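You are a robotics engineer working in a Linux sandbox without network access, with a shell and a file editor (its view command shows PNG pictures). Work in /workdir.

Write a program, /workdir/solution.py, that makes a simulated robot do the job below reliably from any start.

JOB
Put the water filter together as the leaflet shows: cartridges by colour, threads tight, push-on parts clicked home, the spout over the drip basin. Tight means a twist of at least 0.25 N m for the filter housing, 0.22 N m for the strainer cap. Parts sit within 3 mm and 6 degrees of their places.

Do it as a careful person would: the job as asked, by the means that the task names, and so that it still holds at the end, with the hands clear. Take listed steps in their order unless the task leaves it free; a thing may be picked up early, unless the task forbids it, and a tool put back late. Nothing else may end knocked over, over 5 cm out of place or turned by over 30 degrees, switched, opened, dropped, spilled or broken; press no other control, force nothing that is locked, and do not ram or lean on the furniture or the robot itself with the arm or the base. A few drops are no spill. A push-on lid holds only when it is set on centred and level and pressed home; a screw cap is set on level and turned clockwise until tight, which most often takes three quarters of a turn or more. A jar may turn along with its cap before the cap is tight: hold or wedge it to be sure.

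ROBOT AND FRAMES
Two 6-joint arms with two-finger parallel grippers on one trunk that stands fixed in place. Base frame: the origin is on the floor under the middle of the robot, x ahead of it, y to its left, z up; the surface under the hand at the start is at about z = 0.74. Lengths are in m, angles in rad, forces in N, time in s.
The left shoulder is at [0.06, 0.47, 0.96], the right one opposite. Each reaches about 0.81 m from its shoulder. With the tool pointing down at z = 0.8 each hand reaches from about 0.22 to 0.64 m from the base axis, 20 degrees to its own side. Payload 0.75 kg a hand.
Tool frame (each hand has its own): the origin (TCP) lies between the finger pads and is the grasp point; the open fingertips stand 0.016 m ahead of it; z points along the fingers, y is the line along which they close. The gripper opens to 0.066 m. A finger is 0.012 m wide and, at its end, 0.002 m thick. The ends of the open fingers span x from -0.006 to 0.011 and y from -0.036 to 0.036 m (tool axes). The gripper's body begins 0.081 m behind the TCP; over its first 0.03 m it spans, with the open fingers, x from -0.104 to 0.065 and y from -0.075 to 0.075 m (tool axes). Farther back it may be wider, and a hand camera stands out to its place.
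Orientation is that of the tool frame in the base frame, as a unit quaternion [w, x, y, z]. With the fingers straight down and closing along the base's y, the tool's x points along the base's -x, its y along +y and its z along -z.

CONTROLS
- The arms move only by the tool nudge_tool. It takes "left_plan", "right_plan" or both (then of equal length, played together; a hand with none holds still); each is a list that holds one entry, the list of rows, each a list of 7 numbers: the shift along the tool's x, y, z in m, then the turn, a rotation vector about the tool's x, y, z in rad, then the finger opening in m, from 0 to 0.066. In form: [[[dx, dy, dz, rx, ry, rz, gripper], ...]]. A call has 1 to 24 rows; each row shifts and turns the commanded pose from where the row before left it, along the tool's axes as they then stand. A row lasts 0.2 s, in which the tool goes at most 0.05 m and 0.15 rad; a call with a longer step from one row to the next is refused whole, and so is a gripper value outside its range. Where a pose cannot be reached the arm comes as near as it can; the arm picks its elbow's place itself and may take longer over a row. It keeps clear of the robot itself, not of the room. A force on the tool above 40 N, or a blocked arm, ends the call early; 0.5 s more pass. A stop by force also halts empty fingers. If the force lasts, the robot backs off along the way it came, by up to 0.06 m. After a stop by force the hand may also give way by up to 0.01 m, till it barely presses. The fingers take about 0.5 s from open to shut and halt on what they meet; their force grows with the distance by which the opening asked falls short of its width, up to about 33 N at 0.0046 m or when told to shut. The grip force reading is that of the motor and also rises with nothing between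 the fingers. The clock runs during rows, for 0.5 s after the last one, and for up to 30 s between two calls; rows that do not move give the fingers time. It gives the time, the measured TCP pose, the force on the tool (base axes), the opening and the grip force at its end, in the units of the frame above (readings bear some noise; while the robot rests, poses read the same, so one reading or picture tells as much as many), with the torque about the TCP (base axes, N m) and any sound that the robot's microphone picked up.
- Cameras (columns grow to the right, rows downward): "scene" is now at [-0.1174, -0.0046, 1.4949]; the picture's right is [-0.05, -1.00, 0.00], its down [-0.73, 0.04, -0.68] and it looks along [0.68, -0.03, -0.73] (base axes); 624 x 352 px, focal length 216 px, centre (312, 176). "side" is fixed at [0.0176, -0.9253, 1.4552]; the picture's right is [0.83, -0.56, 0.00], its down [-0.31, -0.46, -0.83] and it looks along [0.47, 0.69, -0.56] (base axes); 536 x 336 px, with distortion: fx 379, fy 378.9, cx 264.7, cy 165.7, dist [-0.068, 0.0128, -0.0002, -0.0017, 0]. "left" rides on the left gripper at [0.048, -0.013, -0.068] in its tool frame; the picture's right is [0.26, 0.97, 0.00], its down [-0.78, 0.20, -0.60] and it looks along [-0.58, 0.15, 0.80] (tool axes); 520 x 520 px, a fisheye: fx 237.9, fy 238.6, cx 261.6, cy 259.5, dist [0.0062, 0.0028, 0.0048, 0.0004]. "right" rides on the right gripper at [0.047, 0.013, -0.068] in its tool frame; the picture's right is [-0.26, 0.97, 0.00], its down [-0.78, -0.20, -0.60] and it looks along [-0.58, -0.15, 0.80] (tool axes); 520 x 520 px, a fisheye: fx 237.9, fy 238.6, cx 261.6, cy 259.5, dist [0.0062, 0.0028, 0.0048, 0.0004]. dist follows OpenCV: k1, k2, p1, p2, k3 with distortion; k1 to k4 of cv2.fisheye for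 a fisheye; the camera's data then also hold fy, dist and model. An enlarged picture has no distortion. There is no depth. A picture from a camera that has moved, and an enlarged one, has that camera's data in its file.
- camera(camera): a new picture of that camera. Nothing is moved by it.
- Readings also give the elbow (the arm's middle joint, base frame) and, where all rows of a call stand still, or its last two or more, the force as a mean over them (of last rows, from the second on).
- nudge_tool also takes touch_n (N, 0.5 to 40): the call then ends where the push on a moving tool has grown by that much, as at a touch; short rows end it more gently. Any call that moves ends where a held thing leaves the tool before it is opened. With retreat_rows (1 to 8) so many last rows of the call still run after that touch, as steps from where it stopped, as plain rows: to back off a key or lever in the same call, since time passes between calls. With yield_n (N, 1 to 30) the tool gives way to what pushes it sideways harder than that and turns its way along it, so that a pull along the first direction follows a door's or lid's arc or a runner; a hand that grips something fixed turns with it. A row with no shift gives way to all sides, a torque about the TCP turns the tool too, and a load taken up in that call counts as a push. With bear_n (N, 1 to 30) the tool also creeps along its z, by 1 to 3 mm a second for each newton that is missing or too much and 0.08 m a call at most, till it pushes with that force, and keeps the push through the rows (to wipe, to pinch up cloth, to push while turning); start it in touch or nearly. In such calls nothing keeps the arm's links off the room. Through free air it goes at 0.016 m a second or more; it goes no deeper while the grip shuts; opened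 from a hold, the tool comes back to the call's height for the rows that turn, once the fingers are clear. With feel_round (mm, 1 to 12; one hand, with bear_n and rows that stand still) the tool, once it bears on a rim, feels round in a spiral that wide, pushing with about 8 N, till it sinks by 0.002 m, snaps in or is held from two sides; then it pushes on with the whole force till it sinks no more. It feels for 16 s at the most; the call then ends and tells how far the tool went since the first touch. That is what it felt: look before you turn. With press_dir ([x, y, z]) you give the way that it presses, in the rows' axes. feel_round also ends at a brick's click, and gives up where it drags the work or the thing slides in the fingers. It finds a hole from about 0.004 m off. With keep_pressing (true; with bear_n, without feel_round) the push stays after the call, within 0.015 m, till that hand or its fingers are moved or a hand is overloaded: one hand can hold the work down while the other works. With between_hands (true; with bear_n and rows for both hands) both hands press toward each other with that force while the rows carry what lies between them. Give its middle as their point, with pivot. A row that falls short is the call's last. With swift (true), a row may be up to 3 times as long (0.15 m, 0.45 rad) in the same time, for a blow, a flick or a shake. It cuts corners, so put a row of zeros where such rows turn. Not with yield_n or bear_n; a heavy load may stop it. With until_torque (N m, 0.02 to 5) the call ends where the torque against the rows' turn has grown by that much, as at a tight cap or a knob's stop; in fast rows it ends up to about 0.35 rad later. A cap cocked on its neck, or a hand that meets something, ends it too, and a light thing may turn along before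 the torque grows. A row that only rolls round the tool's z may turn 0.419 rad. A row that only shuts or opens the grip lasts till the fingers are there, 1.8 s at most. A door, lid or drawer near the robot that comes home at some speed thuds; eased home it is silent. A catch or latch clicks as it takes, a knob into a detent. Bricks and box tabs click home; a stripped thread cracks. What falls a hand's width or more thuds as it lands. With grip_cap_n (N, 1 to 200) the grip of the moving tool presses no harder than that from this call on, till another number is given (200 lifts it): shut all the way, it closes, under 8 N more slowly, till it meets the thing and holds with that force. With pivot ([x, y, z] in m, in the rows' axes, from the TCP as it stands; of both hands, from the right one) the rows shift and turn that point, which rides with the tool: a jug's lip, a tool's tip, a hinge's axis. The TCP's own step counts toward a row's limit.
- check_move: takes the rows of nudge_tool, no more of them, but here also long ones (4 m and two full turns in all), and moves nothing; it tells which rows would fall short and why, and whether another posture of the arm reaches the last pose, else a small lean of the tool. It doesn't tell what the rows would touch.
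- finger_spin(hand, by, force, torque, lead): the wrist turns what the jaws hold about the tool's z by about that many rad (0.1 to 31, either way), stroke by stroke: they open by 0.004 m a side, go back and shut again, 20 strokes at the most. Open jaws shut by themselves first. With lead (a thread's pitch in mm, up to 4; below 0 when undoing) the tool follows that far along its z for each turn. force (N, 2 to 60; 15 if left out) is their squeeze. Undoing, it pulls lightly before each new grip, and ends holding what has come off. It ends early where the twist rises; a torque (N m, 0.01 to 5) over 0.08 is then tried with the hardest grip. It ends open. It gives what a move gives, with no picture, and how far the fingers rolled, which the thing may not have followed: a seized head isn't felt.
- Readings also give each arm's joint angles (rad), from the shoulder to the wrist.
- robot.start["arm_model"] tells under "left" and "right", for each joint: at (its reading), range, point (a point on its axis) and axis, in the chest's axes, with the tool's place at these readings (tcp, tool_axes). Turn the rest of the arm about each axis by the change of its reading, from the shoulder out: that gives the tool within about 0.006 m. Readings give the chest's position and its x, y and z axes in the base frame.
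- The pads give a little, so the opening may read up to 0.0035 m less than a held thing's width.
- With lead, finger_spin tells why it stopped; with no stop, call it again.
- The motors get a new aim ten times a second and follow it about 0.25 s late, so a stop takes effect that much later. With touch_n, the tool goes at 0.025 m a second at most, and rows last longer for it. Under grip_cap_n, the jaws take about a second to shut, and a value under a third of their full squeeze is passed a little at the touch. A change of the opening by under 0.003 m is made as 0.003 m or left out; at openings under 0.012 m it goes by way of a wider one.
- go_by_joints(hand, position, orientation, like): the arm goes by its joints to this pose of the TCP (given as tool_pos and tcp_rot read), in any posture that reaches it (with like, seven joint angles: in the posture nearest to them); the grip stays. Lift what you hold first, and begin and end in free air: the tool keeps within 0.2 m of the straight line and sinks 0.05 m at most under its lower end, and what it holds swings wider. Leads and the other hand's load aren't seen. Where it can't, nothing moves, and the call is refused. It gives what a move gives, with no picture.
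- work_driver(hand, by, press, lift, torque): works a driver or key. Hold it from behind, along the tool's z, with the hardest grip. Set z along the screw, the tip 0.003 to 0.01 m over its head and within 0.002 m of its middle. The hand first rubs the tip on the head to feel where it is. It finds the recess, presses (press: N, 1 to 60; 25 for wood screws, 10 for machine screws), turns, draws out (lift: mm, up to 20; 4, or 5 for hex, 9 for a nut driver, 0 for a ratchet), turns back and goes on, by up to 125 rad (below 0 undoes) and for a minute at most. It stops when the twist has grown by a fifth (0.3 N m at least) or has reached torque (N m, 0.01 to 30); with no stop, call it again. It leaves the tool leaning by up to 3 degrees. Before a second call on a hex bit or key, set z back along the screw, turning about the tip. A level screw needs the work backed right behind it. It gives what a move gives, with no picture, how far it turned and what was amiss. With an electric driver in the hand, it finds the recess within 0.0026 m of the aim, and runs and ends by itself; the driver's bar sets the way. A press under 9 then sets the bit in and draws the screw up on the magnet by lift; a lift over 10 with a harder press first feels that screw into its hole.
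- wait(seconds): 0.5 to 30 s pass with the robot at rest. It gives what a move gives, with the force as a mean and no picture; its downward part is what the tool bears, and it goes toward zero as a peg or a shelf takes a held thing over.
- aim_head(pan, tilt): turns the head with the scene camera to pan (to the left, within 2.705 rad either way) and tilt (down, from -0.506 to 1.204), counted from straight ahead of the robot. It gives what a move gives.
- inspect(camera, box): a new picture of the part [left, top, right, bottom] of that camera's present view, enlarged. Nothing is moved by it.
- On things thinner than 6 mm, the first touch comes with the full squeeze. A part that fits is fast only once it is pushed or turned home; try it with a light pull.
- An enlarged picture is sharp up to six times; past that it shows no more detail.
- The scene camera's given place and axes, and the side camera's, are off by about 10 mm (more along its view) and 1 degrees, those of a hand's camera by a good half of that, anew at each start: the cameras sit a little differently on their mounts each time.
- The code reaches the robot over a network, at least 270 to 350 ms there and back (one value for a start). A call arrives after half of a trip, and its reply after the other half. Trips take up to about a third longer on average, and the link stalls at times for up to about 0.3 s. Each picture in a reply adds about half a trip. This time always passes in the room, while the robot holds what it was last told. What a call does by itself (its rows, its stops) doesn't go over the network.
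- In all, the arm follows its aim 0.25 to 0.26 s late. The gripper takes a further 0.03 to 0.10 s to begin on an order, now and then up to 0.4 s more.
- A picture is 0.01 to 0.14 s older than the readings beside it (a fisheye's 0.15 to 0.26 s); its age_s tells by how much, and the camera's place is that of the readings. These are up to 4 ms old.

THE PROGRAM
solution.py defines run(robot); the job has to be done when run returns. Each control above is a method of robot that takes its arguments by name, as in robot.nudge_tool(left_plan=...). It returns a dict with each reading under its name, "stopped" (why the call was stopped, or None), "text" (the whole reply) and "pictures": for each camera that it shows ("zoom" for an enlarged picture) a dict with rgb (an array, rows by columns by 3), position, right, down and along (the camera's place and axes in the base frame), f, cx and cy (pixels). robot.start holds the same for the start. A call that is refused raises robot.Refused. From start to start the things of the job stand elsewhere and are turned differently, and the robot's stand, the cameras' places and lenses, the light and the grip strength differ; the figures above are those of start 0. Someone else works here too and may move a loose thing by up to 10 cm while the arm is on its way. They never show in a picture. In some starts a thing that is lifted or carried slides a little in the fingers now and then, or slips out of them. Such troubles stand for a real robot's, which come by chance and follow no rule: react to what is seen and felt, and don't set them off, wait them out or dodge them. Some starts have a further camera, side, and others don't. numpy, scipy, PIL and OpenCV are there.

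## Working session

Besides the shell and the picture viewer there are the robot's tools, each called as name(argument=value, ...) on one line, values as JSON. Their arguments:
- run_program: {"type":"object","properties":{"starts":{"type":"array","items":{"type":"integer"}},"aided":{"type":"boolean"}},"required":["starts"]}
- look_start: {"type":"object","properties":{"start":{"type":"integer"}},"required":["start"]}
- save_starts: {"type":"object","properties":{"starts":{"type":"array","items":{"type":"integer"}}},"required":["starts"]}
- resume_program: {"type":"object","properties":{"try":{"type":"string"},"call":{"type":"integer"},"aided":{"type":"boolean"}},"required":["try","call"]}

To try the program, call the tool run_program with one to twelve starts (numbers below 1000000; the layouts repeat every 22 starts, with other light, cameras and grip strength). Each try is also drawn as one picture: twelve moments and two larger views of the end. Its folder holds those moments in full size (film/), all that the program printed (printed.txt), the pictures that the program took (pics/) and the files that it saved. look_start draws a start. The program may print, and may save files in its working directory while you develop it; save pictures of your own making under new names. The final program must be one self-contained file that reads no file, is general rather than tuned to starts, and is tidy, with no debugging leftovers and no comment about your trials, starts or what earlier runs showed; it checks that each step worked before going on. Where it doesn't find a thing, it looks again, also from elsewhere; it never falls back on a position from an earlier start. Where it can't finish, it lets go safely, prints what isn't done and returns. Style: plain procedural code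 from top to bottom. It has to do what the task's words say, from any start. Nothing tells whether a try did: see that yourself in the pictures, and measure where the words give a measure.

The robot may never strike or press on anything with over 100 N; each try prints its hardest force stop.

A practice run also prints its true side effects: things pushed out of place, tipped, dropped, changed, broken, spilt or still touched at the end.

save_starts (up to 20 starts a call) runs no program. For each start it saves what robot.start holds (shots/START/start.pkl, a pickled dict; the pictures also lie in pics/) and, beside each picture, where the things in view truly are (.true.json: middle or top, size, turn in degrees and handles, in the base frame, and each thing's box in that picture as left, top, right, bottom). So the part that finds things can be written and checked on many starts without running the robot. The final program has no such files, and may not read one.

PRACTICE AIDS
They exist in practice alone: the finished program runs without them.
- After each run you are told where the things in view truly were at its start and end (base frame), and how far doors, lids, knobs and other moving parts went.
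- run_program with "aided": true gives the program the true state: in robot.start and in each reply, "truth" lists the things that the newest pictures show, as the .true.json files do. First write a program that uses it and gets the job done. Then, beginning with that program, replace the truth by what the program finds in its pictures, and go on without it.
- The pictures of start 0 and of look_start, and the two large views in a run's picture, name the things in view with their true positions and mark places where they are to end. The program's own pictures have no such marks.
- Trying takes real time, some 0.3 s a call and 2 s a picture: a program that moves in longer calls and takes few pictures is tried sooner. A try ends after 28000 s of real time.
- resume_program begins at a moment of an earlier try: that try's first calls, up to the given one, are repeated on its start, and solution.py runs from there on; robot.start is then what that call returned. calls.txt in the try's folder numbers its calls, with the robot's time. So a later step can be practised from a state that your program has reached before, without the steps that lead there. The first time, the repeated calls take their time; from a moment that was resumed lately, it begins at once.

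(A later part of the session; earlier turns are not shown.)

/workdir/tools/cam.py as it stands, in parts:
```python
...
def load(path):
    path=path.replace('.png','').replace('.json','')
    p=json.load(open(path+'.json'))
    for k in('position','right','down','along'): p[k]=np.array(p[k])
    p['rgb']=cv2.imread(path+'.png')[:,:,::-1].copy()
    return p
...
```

```bash
cd /workdir; grep -c crack runs/026_start*/log.txt; grep -n "membrane\|shift_part\|=====" runs/026_start145/log.txt | head -16 | cut -c1-200; python3 - <<'E'
import pickle,numpy as np
np.set_printoptions(precision=4,suppress=True)
for c in pickle.load(open('runs/026_start144/calls.pkl','rb')):
    if 'until_torque' in c['kw'] and (c['n']>350 or c['reply']['stopped']):
        p=np.array(c['kw']['left_plan'][0]); print(c['n'],p[0,3:6],p[1,3:6],bool(c['reply']['stopped']),c['reply']['left_torque'][2])
E
```

```text
runs/026_start137/log.txt:0
runs/026_start140/log.txt:0
runs/026_start141/log.txt:0
runs/026_start144/log.txt:0
runs/026_start145/log.txt:0
runs/026_start147/log.txt:0
5:[51 137s] get_ready True =====
27:[122 311s] mount_part ring True =====
36:[165 390s] mount_part ring True =====
42:[200 448s] mount_part ring True =====
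46:[224 498s] mount_part sediment True =====
50:[246 543s] mount_part carbon True =====
51:[246 543s] plan_grip membrane (675 41 784) NONE
53:[260 570s] draw membrane left 52/-10 w0 (-20 35) (675 41 784) true 676 40 784 t0 y-177 -> (674 44 783) true 676 40 784 t0 y-177
54:[260 570s] plan_grip membrane (674 44 783) NONE
56:[272 591s] draw membrane left 52/-17 w0 (-31 26) (674 44 783) true 676 40 784 t0 y-177 -> (674 43 782) true 676 40 784 t0 y-177
57:[272 591s] plan_grip membrane (674 43 782) NONE
59:[283 611s] draw membrane left 52/-17 w0 (-20 35) (674 43 782) true 676 40 784 t0 y-177 -> (674 43 782) true 676 40 784 t0 y-177
60:[283 611s] plan_grip membrane (674 43 782) NONE
62:[295 632s] draw membrane left 52/-17 w0 (-20 35) (674 43 782) true 676 40 784 t0 y-177 -> (674 42 782) true 676 39 784 t0 y-177
63:[295 632s] plan_grip membrane (674 42 782) NONE
65:[306 652s] draw membrane left 52/-17 w0 (-20 35) (674 42 782) true 676 39 784 t0 y-177 -> (674 42 782) true 676 39 784 t0 y-177
300 [-0.0005 -0.0025  0.0046] [ 0.0581 -0.008   0.0441] True -0.13
351 [-0.0052  0.0015  0.0043] [ 0.1095 -0.015   0.0827] False 0.12
356 [-0.0032  0.004   0.001 ] [ 0.1092 -0.0153  0.0828] False 0.61
361 [-0.0067  0.0035  0.0019] [ 0.1094 -0.016   0.0825] False 0.66
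366 [-0.0035  0.0029  0.0042] [ 0.1089 -0.0165  0.0827] False 0.76
371 [-0.0056  0.0017  0.0008] [ 0.1092 -0.0156  0.0828] False 0.66
385 [0.0003 0.0028 0.0032] [ 0.0577 -0.0075  0.0447] True -0.59
391 [-0.0073  0.0081  0.0013] [ 0.1085 -0.0161  0.0836] False 0.67
396 [-0.0057  0.0035  0.0068] [ 0.1089 -0.0157  0.0831] False 0.67
401 [-0.0081  0.0048  0.0003] [ 0.1093 -0.0155  0.0829] False 0.58
406 [-0.0105  0.0053  0.0026] [ 0.1092 -0.0156  0.0832] False 0.57
421 [-0.0075  0.0061  0.0078] [ 0.0572 -0.0079  0.0453] False 0.64
426 [-0.0093  0.0058  0.0066] [ 0.1089 -0.0162  0.0834] False 0.63
431 [-0.0004  0.0018  0.0057] [ 0.1092 -0.0154  0.083 ] True -0.67
437 [-0.0093  0.0029 -0.0003] [ 0.1086 -0.0162  0.0833] False 0.64
442 [-0.0018  0.0009  0.0015] [ 0.109  -0.0154  0.0829] False 0.71
456 [0.0014 0.0025 0.0071] [ 0.0579 -0.0083  0.0441] True -0.46
462 [0.0005 0.0059 0.0041] [ 0.1079 -0.0162  0.0839] False 0.74
467 [-0.0084  0.008   0.0027] [ 0.1087 -0.0159  0.0834] False 0.57
472 [-0.0054  0.0048  0.0046] [ 0.109  -0.0159  0.0829] False 0.6
477 [-0.0077  0.0058  0.0052] [ 0.1089 -0.0166  0.0829] False 0.66
```

```bash
cd /workdir && wc -l src/*.py && cat src/j_mounting.py
```

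```text
   104 src/a_geometry.py
   109 src/b_solids.py
   162 src/c_things.py
   144 src/d_pictures.py
   325 src/e_arm.py
   154 src/f_find.py
   267 src/g_plan.py
   239 src/h_survey.py
   236 src/i_handling.py
   110 src/ia_freeing.py
   360 src/j_mounting.py
    71 src/k_run.py
  2281 total
# ---------------------------------------------------------------- putting a held part on its seat

# The joints stick and have play, so a part comes to its seat from one side only, in two long steps, and with the elbow at rest.
RUN_UP, ELBOW_SLACK = np.array([0.001, 0.003]), (-0.009, 0.002)
HOVER = 0.014
TRIAL_OFFSETS = 0.0008 * np.array([(0, 0), (1, 0), (-1, 0), (0, 0), (0, 1), (0, -1), (2, 0), (-2, 0), (1, 1), (-1, -1), (1, -1), (-1, 1),
                                   (0, 0), (3, 0), (-3, 0), (0, 2), (0, -2), (2, 1), (-2, -1), (2, -1), (-2, 1)])
PRESS_FORCES = (20, 28, 33, 33)


def level_axes(hand, T):
    """The level directions at T in towards a hand's shoulder and across."""
    inward = unit((shoulder(hand) - T[:3, 3]) * [1, 1, 0])
    return np.array([inward, np.cross(UP, inward)])


def foot_of(kind):
    return surface_points(kind)[:, 2].min() * UP


def still_to_go(hand, T):
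    """How far the foot of the held part is from its place at T: inwards, across and down."""
    foot = foot_of(ARMS[hand]["holds"]["kind"])
    return np.vstack([level_axes(hand, T), -UP]) @ (apply(T, foot) - apply(held_pose(hand), foot))


def sinking(hand):
    """How the held part's foot, and how the commanded pose, shift with the aims of the three big joints while the elbow sticks."""
    arm = ARMS[hand]
    T, points, _ = chain(hand, arm["angles"])
    foot = apply(T, apply(arm["grip"], foot_of(arm["holds"]["kind"])))
    at_wrist, at_foot = [jacobian(hand, arm["angles"], point)[:3, :3] for point in (points[3], foot)]
    return at_wrist - at_foot * [0, 0, 1], at_wrist


def line_up(robot, hand, seat, seen, height, run_up):
    """Holds the part this high over its seat, with or without the run-up to it, going by pictures that show both.

    Returns the seat as the hand sees it, or None if the part is gone or has slid so that it can't be put on.
    """
    arm = ARMS[hand]
    part, axes = arm["holds"], level_axes(hand, seen)
    rise = 0.005 if part["kind"] == "ring" else 0.014
    for attempt in range(4):
        shifts = sinking(hand)[1][:, 1:]
        by_shoulder, by_elbow = np.clip(axes[0] @ shifts / -shifts[2], -1, 1)
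        short_by = run_up * (RUN_UP + [by_shoulder * (height - part["sink"]), 0])
        ready = shifted(seen, height * UP - short_by @ axes) @ inv(arm["grip"])
        above = shifted(ready, rise * UP - run_up * np.array([rise * (by_shoulder + by_elbow) / 2, RUN_UP[1]]) @ axes)
        if height_over(hand, seen) < height - 0.004:
            slide(robot, hand, shifted(tool(hand), (above - tool(hand))[2, 3] * UP), stride=0.005)
        held_back = not (still_held(robot, hand) and slide(robot, hand, above, ready, stride=0.004))
        if not still_held(robot, hand) or held_back and attempt == 3:
            return None
        views = [look(robot, hand), look_at(robot, hand, part["kind"], held_pose(hand))]
        see_grip(hand, views)
        seen = see_base(hand, views) @ seat
        if np.isinf(tool_costs(hand, seen[None] @ inv(arm["grip"]), arm["width"], surroundings(), height, True)[0]):
            return None
        to_go, askew = still_to_go(hand, seen) - [*short_by, height], difference(seen, held_pose(hand))[3:] / DEG
        square = np.hypot(*askew[:2]) < 1.5 and (abs(askew[2]) < 0.7 or len(spins(part["kind"])) != 4)
        if square and (abs(to_go) < ([0.0016, 0.003, 0.005] if run_up else [0.003, 0.003, 0.006])).all():
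            break
    return seen


def lower(robot, hand, T):
    """Lowers the held part past the rim of its seat at T and, unless it is stopped there, right down. Returns how high it stays."""
    rim, axes, slack = ARMS[hand]["holds"]["sink"], np.vstack([level_axes(hand, T), -UP]), 0
    for last in (False, True):
        moves, commands = sinking(hand)
        moves, to_go = axes @ moves, still_to_go(hand, T) - [0, 0, rim]
        step = np.linalg.solve(moves, to_go)
        step[0] *= not last or step[0] * ARMS[hand]["way"][0] > 0.001
        step[2] = np.clip(step[2] * (1 + 0.5 * last) + slack, *ELBOW_SLACK) - slack
        step[1] += ((to_go[2] + 0.006 if last else to_go[2] / 2) - moves[2] @ step) / moves[2, 1]
        slack += step[2]
        glide(robot, hand, commands @ step)
        if not still_held(robot, hand):
            return np.inf
    if 0.001 < still_to_go(hand, T)[2] < rim - 0.0025:
        glide(robot, hand, -(still_to_go(hand, T)[2] + 0.004) * UP)
    if not still_held(robot, hand):
        return np.inf
    to_go = still_to_go(hand, T)
    return to_go[2] if np.hypot(*to_go[:2]) < 0.006 else rim


def put_on(robot, hand, seen):
    """Brings the held part down on its seat; where it meets the rim it is raised and tried again. False if it has to be regripped."""
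    arm = ARMS[hand]
    part, seat = arm["holds"], inv(ROOM["base"]) @ seen
    hover = part["sink"] + HOVER * (0.6 if part["kind"] == "ring" else 1)
    if part["kind"] in HEADROOM:
        seen = line_up(robot, hand, seat, seen, headroom(part), False)
        if seen is None or not slide(robot, hand, shifted(seen, (hover + 0.008) * UP) @ inv(arm["grip"]), stride=0.006):
            return False
    axes = level_axes(hand, seen) @ ROOM["base"][:3, :3]
    for offset in TRIAL_OFFSETS:
        seen = line_up(robot, hand, shifted(seat, offset @ axes), seen, hover, True)
        if seen is None:
            return False
        height = lower(robot, hand, seen)
        if 0.003 < height < part["sink"] - 0.006 and part["kind"] != "ring":
            push(robot, hand, apply(arm["grip"], np.zeros(3)), 12)
            height = min(height_over(hand, seen), 0.002)
        if not still_held(robot, hand):
            return False
        if height < (0.009 if part["kind"] == "ring" else 0.003):
            let_go(robot, hand)
            return True
    return False


def clicked(part):
    return part["kind"] in CLICKED and HEARD["clicks"] > part["clicks"]


def seated(robot, hand, part):
    """Looks whether a part that was let go rests on its seat, however it is turned about its axis, and notes where it is."""
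    kind, released = part["kind"], inv(ROOM["base"]) @ part["T"]
    part.update(T=ROOM["base"] @ pose(part["seat"][:3, 3], levelled(released)[:3, :3]), on=True)
    views = [look(robot, hand), look_at(robot, hand, kind, part["T"])]
    views = as_if_exact(views, see_base(hand, views))
    others, released = hidden_by(hand, views[0], part), ROOM["base"] @ released
    lean = 0.03 if part["sink"] > 0.01 and kind != "ring" else 0.003
    home, share = fit_part(views, kind, part["T"], others, [0.0007, 0.0007, 0.001, lean, lean, 0.1], 12)
    loose, other = max([fit_part(views, kind, T, others, [0.004, 0.004, 0.004, 0.12, 0.12, 0.1], 32) for T in (part["T"], released)],
                       key=lambda result: result[1])
    off = apply(loose, foot_of(kind)) - apply(part["T"], foot_of(kind))
    astray = (np.hypot(*off[:2]) > 0.003 or off[2] > np.clip(0.4 * part["sink"], 0.0018, 0.003)
              or np.arccos(loose[2, 2]) > 3 * DEG + 2 * lean)
    shown = share > 0.33 and colour_match(classify(balanced(views[0])), moved(home, SHAPES[kind]), others)[1] > 0.08
    if clicked(part) or shown and not (astray and other > 1.15 * share + 0.02):
        part.update(T=home, level=True)
        return True
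    part.update(T=loose if other > 0.4 else None, last=loose, level=False, on=False)
    return False


# ---------------------------------------------------------------- turning and pressing parts home

STROKE_STEP, SWIVEL_SQUEEZE = 8 * DEG, 12


def widest_swing(part, angle):
    """The hand, the grip's width and the tool's poses in the base's frame for the longest swing, of up to angle, about a part's axis."""
    tools, widths, uses = grips(part["kind"])
    solids, best = surroundings(part), (0, None)
    round_part = len(spins(part["kind"])) > 4
    steps = int(abs(angle) / STROKE_STEP - 0.01) + 1
    turns = np.arange(steps + 1 + 45 * round_part) * angle / steps
    for hand, width in itertools.product(SIDE, np.unique(widths[uses == TURNING])):
        swings = levelled(part["T"]) @ pose(R=rot_z(turns)) @ tools[(uses == TURNING) & (widths == width)][:, None]
        cost = tool_costs(hand, swings.reshape(-1, 4, 4), WIDE_OPEN if round_part else width, solids, 0.01).reshape(swings.shape[:2])
        fine = (np.maximum(cost[:, 1:], cost[:, :-1]) < 8) & (abs(np.diff(angles_for(hand, swings), axis=1)).max(2) < 0.45)
        for first in range(len(turns) - steps):
            lengths = np.cumprod(fine[:, first:first + steps], 1).sum(1)
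            for k in np.flatnonzero(lengths):
                worth = lengths[k] / (1 + 0.1 * cost[k, first:first + lengths[k] + 1].mean())
                if worth > best[0]:
                    best = (worth, (hand, width, inv(ROOM["base"]) @ swings[k, first:first + lengths[k] + 1]))
    return best[1]


def reach_for(robot, hand, at):
    """Goes to where a tool pose, given in the base's frame, is backed off. Returns the base as the hand sees it there."""
    ARMS[hand]["opening"] = WIDE_OPEN
    travel(robot, hand, angles_for(hand, ROOM["base"] @ at @ pose([0, 0, -BACK_OFF])))
    return see_base(hand, [look(robot, hand)])


def stroke(robot, hand, axis, height, steps, twist_wanted):
    """Turns the gripped part clockwise about an upright axis, till the twist stops it. Returns how far, and whether it did.

    The tool is aimed a little below the height at which it came, so that the part stays on its thread. The base is loose
    and gives way to every stroke, so each one also draws it a little back to where it first stood.
    """
    start = shifted(tool(hand), (min(height - tool(hand)[2, 3], 0) - 0.003) * UP)
    drift = np.clip(0.4 * (ROOM["home"] - ROOM["base"])[:3, 3], -0.003, 0.003)
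    poses = [shifted(turned_about(axis, rot_z(-k * STROKE_STEP)) @ start, drift * k / steps) for k in range(steps + 1)]
    path = angles_for(hand, np.array(poses))
    reply = follow(robot, hand, path[np.cumprod(~np.isnan(path).any(1)) > 0], rest=0, free=False, until_torque=twist_wanted)
    return -difference(tool(hand), start)[5], "torque" in str(reply["stopped"])


def screw_tight(robot, part):
    """Turns a seated part clockwise, stroke by stroke, till it is right down and two strokes in a row end against the twist.

    A part that is right down and still turns freely has missed its thread; it then counts as not put on.
    """
    pitch, depth, twist_wanted = THREADS[part["kind"]]
    plan = widest_swing(part, -144 * DEG)
    if plan is None:
        return False
    hand, width, swing = plan
    arm, steps, sunk, turned, ever_stopped = ARMS[hand], len(swing) - 1, 0.0, 0.0, False
    for share in (1, 0.85, 0.85, 0.85):
        base, stops = reach_for(robot, hand, swing[0]), 0
        approach(robot, hand, shifted(base @ swing[0], -min(sunk, 0.7 * depth) * UP), WIDE_OPEN)
        for _ in range(int((1.3 * depth - sunk) / pitch * 2 * np.pi / STROKE_STEP / steps) + 2):
            height = tool(hand)[2, 3]
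            set_opening(robot, hand, 0, grip_cap_n=200)
            if abs(arm["gap"] - width) > 0.008:
                break
            angle, stopped = stroke(robot, hand, (base @ part["seat"])[:3, 3], height, steps, share * twist_wanted)
            turned, stops, ever_stopped = turned + angle, stops + 1 if stopped else 0, ever_stopped or stopped
            sunk = min(sunk + angle / (2 * np.pi) * pitch, depth)
            part["T"], arm["opening"] = shifted(seat_of(part), -sunk * UP), WIDE_OPEN
            ease(robot, hand)
            if stops == 2:
                break
            base = see_base(hand, [look(robot, hand)])
            reached = int(np.clip(angle / STROKE_STEP, 0, steps))
            follow(robot, hand, angles_for(hand, shifted(base @ swing[reached::-1], -min(sunk, 0.7 * depth) * UP)))
        set_opening(robot, hand, WIDE_OPEN)
        back_off(robot, hand)
        sunk = screwed_down(robot, hand, part)
        if sunk > 0.6 * depth and stops == 2:
            return True
        if sunk > 0.6 * depth and not ever_stopped and turned / (2 * np.pi) * pitch > 1.9 * depth:
            part["on"] = False
            break
    return False


def screwed_down(robot, hand, part):
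    """How far a threaded part is seen to have sunk from where it was put on."""
    views = [look(robot, hand), look_at(robot, hand, part["kind"], part["T"])]
    views = as_if_exact(views, see_base(hand, views))
    others, spread = hidden_by(hand, views[0], part), [0.0005, 0.0005, 0.002, 0.003, 0.003, 0.01]
    part["T"] = max([fit_part(views, part["kind"], shifted(seat_of(part), -share * THREADS[part["kind"]][1] * UP), others, spread, 16)
                     for share in (0, 0.5, 1)], key=lambda result: result[1])[0]
    return (seat_of(part) - part["T"])[2, 3]


def turn_left(part):
    """How far a seated part still has to turn about its axis."""
    return wrap(heading(seat_of(part)[:3, 0]) - heading(part["T"][:3, 0]))


def swivel(robot, part):
    """Turns a seated spout or elbow till it points the way that the leaflet shows."""
    for attempt in range(7):
        plan = widest_swing(part, turn_left(part)) if abs(turn_left(part)) > (3 + 0.3 * attempt) * DEG else None
        if plan is None:
            break
        hand, width, swing = plan
        grip = inv(ROOM["base"] @ swing[0]) @ levelled(part["T"])
        swing = reach_for(robot, hand, swing[0]) @ swing
        approach(robot, hand, swing[0], width)
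        set_opening(robot, hand, 0, grip_cap_n=SWIVEL_SQUEEZE)
        ARMS[hand].update(holds=part, grip=grip, width=width, slipped=False)
        if still_held(robot, hand):
            follow(robot, hand, angles_for(hand, swing[1:]), rest=2, free=False)
        if not still_held(robot, hand):
            back_off(robot, hand)
            return False
        let_go(robot, hand)
        if not seated(robot, hand, part):
            return False
    return abs(turn_left(part)) < 5 * DEG


def pressing_pose(part):
    """The hand, the tool's pose in the base's frame and its point with which a part is best pressed: on its top or the spout's collar."""
    top = 0.032 if part["kind"] == "spout" else surface_points(part["kind"])[:, 2].max()
    tools, points = touching(apply(part["T"], top * UP))
    width = 0.01 if part["kind"] == "spout" else -0.012
    solids = surroundings(part) + shape_of(part)[6:] * (part["kind"] == "spout")
    cost = np.array([tool_costs(hand, tools, width, solids, 0.01) + 4 * angles_for(hand, tools)[:, 3] ** 2 for hand in SIDE])
    side, k = np.unravel_index(np.nanargmin(cost), cost.shape)
    return (list(SIDE)[side], inv(ROOM["base"]) @ tools[k], points[k]) if np.isfinite(cost[side, k]) else None


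def press_home(robot, part):
    """Presses a seated part, harder each time, till it is heard to click."""
    plan = pressing_pose(part)
    if plan is None or clicked(part):
        return clicked(part)
    hand, at, point = plan
    at = reach_for(robot, hand, at) @ at
    if part["kind"] == "spout":
        approach(robot, hand, shifted(at, 0.003 * UP), 0.01)
        set_opening(robot, hand, 0, grip_cap_n=200)
    else:
        ARMS[hand]["opening"] = 0
        slide(robot, hand, shifted(at, 0.012 * UP))
        trim(robot, hand, shifted(at, 0.005 * UP), point, (0.0015, 0.002, 3 * DEG))
        glide(robot, hand, (at - tool(hand))[2, 3] * UP - 0.003 * UP)
    for force in PRESS_FORCES:
        push(robot, hand, point, force)
        if clicked(part):
            break
    if part["kind"] == "spout":
        set_opening(robot, hand, opening_for(0.01))
    else:
        slide(robot, hand, shifted(tool(hand), 0.012 * UP), stride=0.006)
    back_off(robot, hand)
    return clicked(part)


# ---------------------------------------------------------------- one part, from the table to its place

PATIENCE = 9000


def look_over(robot, part):
    """Brings the nearer hand to where its camera has a good view of a part's seat. Returns that hand."""
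    middle = seat_of(part)[:3, 3]
    hand = min(SIDE, key=lambda side: np.linalg.norm(shoulder(side) - middle))
    at = pose(middle + surface_points(part["kind"])[:, 2].max() * UP, leaning(heading(middle - shoulder(hand)), 20 * DEG))
    ARMS[hand]["opening"] = WIDE_OPEN
    travel(robot, hand, within_reach(hand, at @ pose([0, 0, -0.08])))
    return hand


def bring(robot, part):
    """Takes a part, regrips it on the table where that is needed, and puts it on its seat. True once it is seen to be there."""
    for _ in range(20):
        if HEARD["clock"] > PATIENCE or part["T"] is None and not find_again(robot, part):
            return False
        off = (part["T"] - seat_of(part))[:3, 3]
        if np.linalg.norm(off) < 0.012 and off[2] > -0.0035 and upright(part["T"]):
            if seated(robot, look_over(robot, part), part):
                return True
            if part["T"] is None:
                continue
        plan = plan_grip(part)
        if plan is None:
            if free_up(robot, part):
                continue
            return False
        hand, at, width, place, _ = plan
        if not take(robot, hand, part, at, width):
            continue
        if place is None:
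            seat = carry(robot, hand, seatings(part), headroom(part))
            if seat is not None and put_on(robot, hand, seat) and seated(robot, hand, part):
                return True
            if seat is not None and still_held(robot, hand):
                slide(robot, hand, shifted(tool(hand), max(headroom(part) - height_over(hand, seat), 0) * UP), stride=0.008)
        if still_held(robot, hand):
            put_down(robot, hand, place)
    return False


def mount_part(robot, part):
    """Does one step of the leaflet and checks it. Where a part doesn't screw down, swivel or click, the step is done again."""
    kind = part["kind"]
    for _ in range(5):
        if not bring(robot, part):
            return False
        if kind in THREADS:
            tight = screw_tight(robot, part)
            if tight or part["on"]:
                return tight
        elif (len(spins(kind)) > 1 or swivel(robot, part)) and (kind not in CLICKED or press_home(robot, part)):
            return True
    return False
```

```bash
cd /workdir && cat src/ia_freeing.py src/k_run.py
```

```text
# ---------------------------------------------------------------- getting at parts that can't be gripped where they are

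DRAWING_FORCE = 5


def least_cost(part, solids):
    """What the easiest grip on a part costs among these solids."""
    return next(take_costs(part, solids)).min()


def shift_part(robot, part, coming=()):
    """Moves a part to a free place where it can be taken even when more solids have come. False if there is no way to."""
    kind, solids = part["kind"], surroundings(part)
    here, tools = take_costs(part, solids)
    places = places_for(part, [*solids, *coming]) if np.isfinite(here).any() else []
    cost = np.array([here + [grip_costs(hand, kind, T, [*solids, *coming], np.isfinite(here).any(0))[0] for hand in SIDE] for T in places])
    if not np.isfinite(cost).any():
        return False
    place, side, grip = np.unravel_index(cost.argmin(), cost.shape)
    if take(robot, list(SIDE)[side], part, tools[side, grip], grips(kind)[1][grip]):
        put_down(robot, list(SIDE)[side], places[place])
    return True


def make_room(robot, part, others):
    """Moves aside one of these other parts that bars the grip which would be the easiest on a part without them. False if none does."""
    cost, tools = take_costs(part, surroundings(part, *others))
    side, grip = np.unravel_index(cost.argmin(), cost.shape)
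    hand, at, width = list(SIDE)[side], tools[side, grip], grips(part["kind"])[1][grip]
    kept_free = [cyl(0.11, TABLE_TOP, TABLE_TOP + 0.02, "unknown", apply(at, -0.08 * UP)[:2])]
    return np.isfinite(cost.min()) and any(shift_part(robot, other, kept_free) for other in others
                                           if np.isinf(tool_costs(hand, at[None], width, shape_of(other), LIFT)[0]))


def touching(place):
    """The tool's poses in which the lowest corner of its fingertips is at a place, and that corner for each."""
    azimuth, lean = np.reshape(np.meshgrid(np.arange(-90, 91, 7.5) * DEG, np.arange(0, 68, 7.5) * DEG), (2, -1))
    corners = np.array([FINGER_X, 0, FINGER_END]) + np.minimum(lean / (12 * DEG), 1)[:, None] * [0.0055, 0, 0]
    return pose(place, leaning(azimuth, lean)) @ pose(-corners), corners


def plan_drawing(part, solids):
    """How to draw a part to where it can be gripped, or nearer: the hand, the tool's pose, the pinch's width (0: pressed on), the shift."""
    points = apply(part["T"], surface_points(part["kind"]))
    width = 0.048 if np.ptp(points, axis=0).max() < 0.045 else 0
    places = [points.mean(0) - 0.003 * UP] if width else [[*apply(part["T"], z * UP)[:2], points[:, 2].max()] for z in (-0.03, 0, 0.03)]
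    tools, best = np.vstack([touching(place)[0] for place in places]), (np.inf, None)
    for hand in SIDE:
        here, outward = tool_costs(hand, tools, width, solids, 0.02, True), (part["T"][:3, 3] - shoulder(hand)) * [1, 1, 0]
        for shift in rot_z(np.arange(0, 360, 20) * DEG)[..., 0] * 0.04 if np.isfinite(here.min()) else ():
            if clearance(shifted(part["T"], np.outer([0.5, 1], shift)), part_balls(part["kind"]), solids, -1).min() > 0.004:
                cost = here + tool_costs(hand, shifted(tools, shift), width, solids, 0.02, True)
                gain = -shift @ unit(outward) * (np.linalg.norm(outward) > 0.62)
                then = min(least_cost(dict(part, T=shifted(part["T"], shift)), solids), 15 if gain > 0.02 else np.inf)
                best = min(best, (0.2 * cost.min() + then - 200 * gain, (hand, tools[cost.argmin()], width, shift)), key=lambda way: way[0])
    return best[1]


def draw(robot, part):
    """Draws a part along the table: pinched if it is small, else sliding or rolling under the fingertips. False if there is no way to."""
    plan, expected = plan_drawing(part, surroundings(part)), part["T"]
    if plan is None:
        return False
    hand, at, width, shift = plan
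    ARMS[hand]["opening"] = WIDE_OPEN
    travel(robot, hand, within_reach(hand, at @ pose([0, 0, -BACK_OFF])))
    if locate(robot, hand, part):
        at = shifted(at, (part["T"] - expected)[:3, 3])
        approach(robot, hand, shifted(at, 0.005 * UP * (not width)), width)
        if width:
            set_opening(robot, hand, 0, grip_cap_n=200)
        path = angles_for(hand, np.vstack([[at] * 3, straight_line(at, shifted(at, shift), 0.004)]))
        path = path + SOFTNESS * torques_for(hand, np.array([FINGER_X, 0, FINGER_END]), 0 if width else DRAWING_FORCE)
        follow(robot, hand, path, free=False)
        set_opening(robot, hand, opening_for(width))
        slide(robot, hand, shifted(tool(hand), 0.025 * UP), stride=0.006)
        ARMS[hand]["opening"] = WIDE_OPEN
        back_off(robot, hand)
        part["T"] = shifted(part["T"], 0.6 * shift)
        locate(robot, hand, part)
    return True


def free_up(robot, part):
    """Makes one move towards being able to grip a part; False if there is none. The spout can't stand, so it is the last to be moved."""
    others = [other for other in loose_parts() if other is not part and other["T"] is not None]
    return (make_room(robot, part, [other for other in others if other["kind"] != "spout"]) or draw(robot, part)
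            or make_room(robot, part, others))


def barred(part, coming):
    """Whether solids that are to come would make a part much harder to get at, other loose parts aside."""
    solids = surroundings(*loose_parts())
    now, later = least_cost(part, solids), least_cost(part, solids + coming)
    return later > max(10, now + 3) if np.isfinite(now) else plan_drawing(part, solids + coming) is None


def clear_the_way(robot, steps):
    """Moves to the front of the table those parts that the cartridges and housings, once they are on, would bar the way to."""
    if any(part["T"] is None for part in loose_parts()):
        survey(robot)
    for part in [part for part in loose_parts() if part["kind"] != "spout"]:
        its_turn = max(k for k, step in enumerate(steps) if step[0] == part["kind"])
        coming = [solid for kind, place, height, _, _ in steps[:its_turn] if height > 0.05
                  for solid in moved(ROOM["base"] @ pose([*place, height]), SHAPES[kind])]
        for _ in range(6 if coming else 0):
            if part["T"] is None and not find_again(robot, part) or not barred(part, coming):
                break
            if not (shift_part(robot, part, coming) or free_up(robot, part)):
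                break
# ---------------------------------------------------------------- the job


def set_task(part, step):
    """Notes where on the base a part is to go. The grid's place goes by the basin, which has play in its frame."""
    kind, place, height, yaw, sink = step
    part.update(seat=pose([*place, height], rot_z(yaw * DEG)), sink=sink, clicks=HEARD["clicks"])
    if kind == "grid":
        basin = inv(ROOM["base"]) @ next(other["T"] for other in ROOM["parts"] if other["kind"] == "basin")
        play = np.clip(basin[:2, 3] - place, -0.0007, 0.0007)
        part["seat"] = pose([*(place + play), height], rot_z(np.clip(wrap(heading(basin[:3, 0]), np.pi / 2), -1.5 * DEG, 1.5 * DEG)))
    return part


def easiest_part(robot, step):
    """Of the loose parts that will do for a step, the one that is the easiest to bring."""
    parts = [set_task(part, step) for part in loose_parts(step[0])]
    seen = [part for part in parts if part["T"] is not None]
    if len(seen) < 2:
        return (seen + parts)[0]
    plans = [plan_grip(part) for part in seen]
    return seen[np.argmin([np.inf if plan is None else plan[4] for plan in plans])]


def get_ready(robot):
    """Parks the arms, finds the base and the parts, and learns how the arms really stand."""
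    meet_arms(robot)
    for hand, arm in ARMS.items():
        follow(robot, hand, joint_line(hand, arm["angles"], rest_angles(hand)), rest=0)
        settle_aim(robot, hand, rest_angles(hand))
    if not (find_base(robot) or find_base(robot)):
        return False
    ROOM["parts"] = [dict(kind=kind, T=None, last=None, on=False, level=True, missed=[])
                     for kind in (*FIXTURES, *[step[0] for step in ORDER])]
    survey(robot)
    for hand in ARMS:
        learnt = learn_arm(robot, hand) or learn_arm(robot, hand)
        park(robot, hand)
        if not learnt:
            return False
    return True


def finish_up(robot):
    """Sets down what a hand still holds and takes both hands clear."""
    for hand, arm in ARMS.items():
        if arm["holds"] is not None:
            put_down(robot, hand)
        park(robot, hand)


def work_through(robot, steps):
    """Does the steps in their order and strikes each off once it is done. Stops at one that can't be done."""
    while steps:
        if steps[0] in (ORDER[3], ORDER[6]):
            clear_the_way(robot, steps)
        if not mount_part(robot, easiest_part(robot, steps[0])):
            return
        steps.pop(0)


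def run(robot):
    steps = list(ORDER)
    if get_ready(robot):
        try:
            work_through(robot, steps)
        except robot.Refused as refusal:
            print("The robot refused a call:", refusal)
        finish_up(robot)
    if steps:
        print("Not done:", ", ".join(step[0] for step in steps))
```

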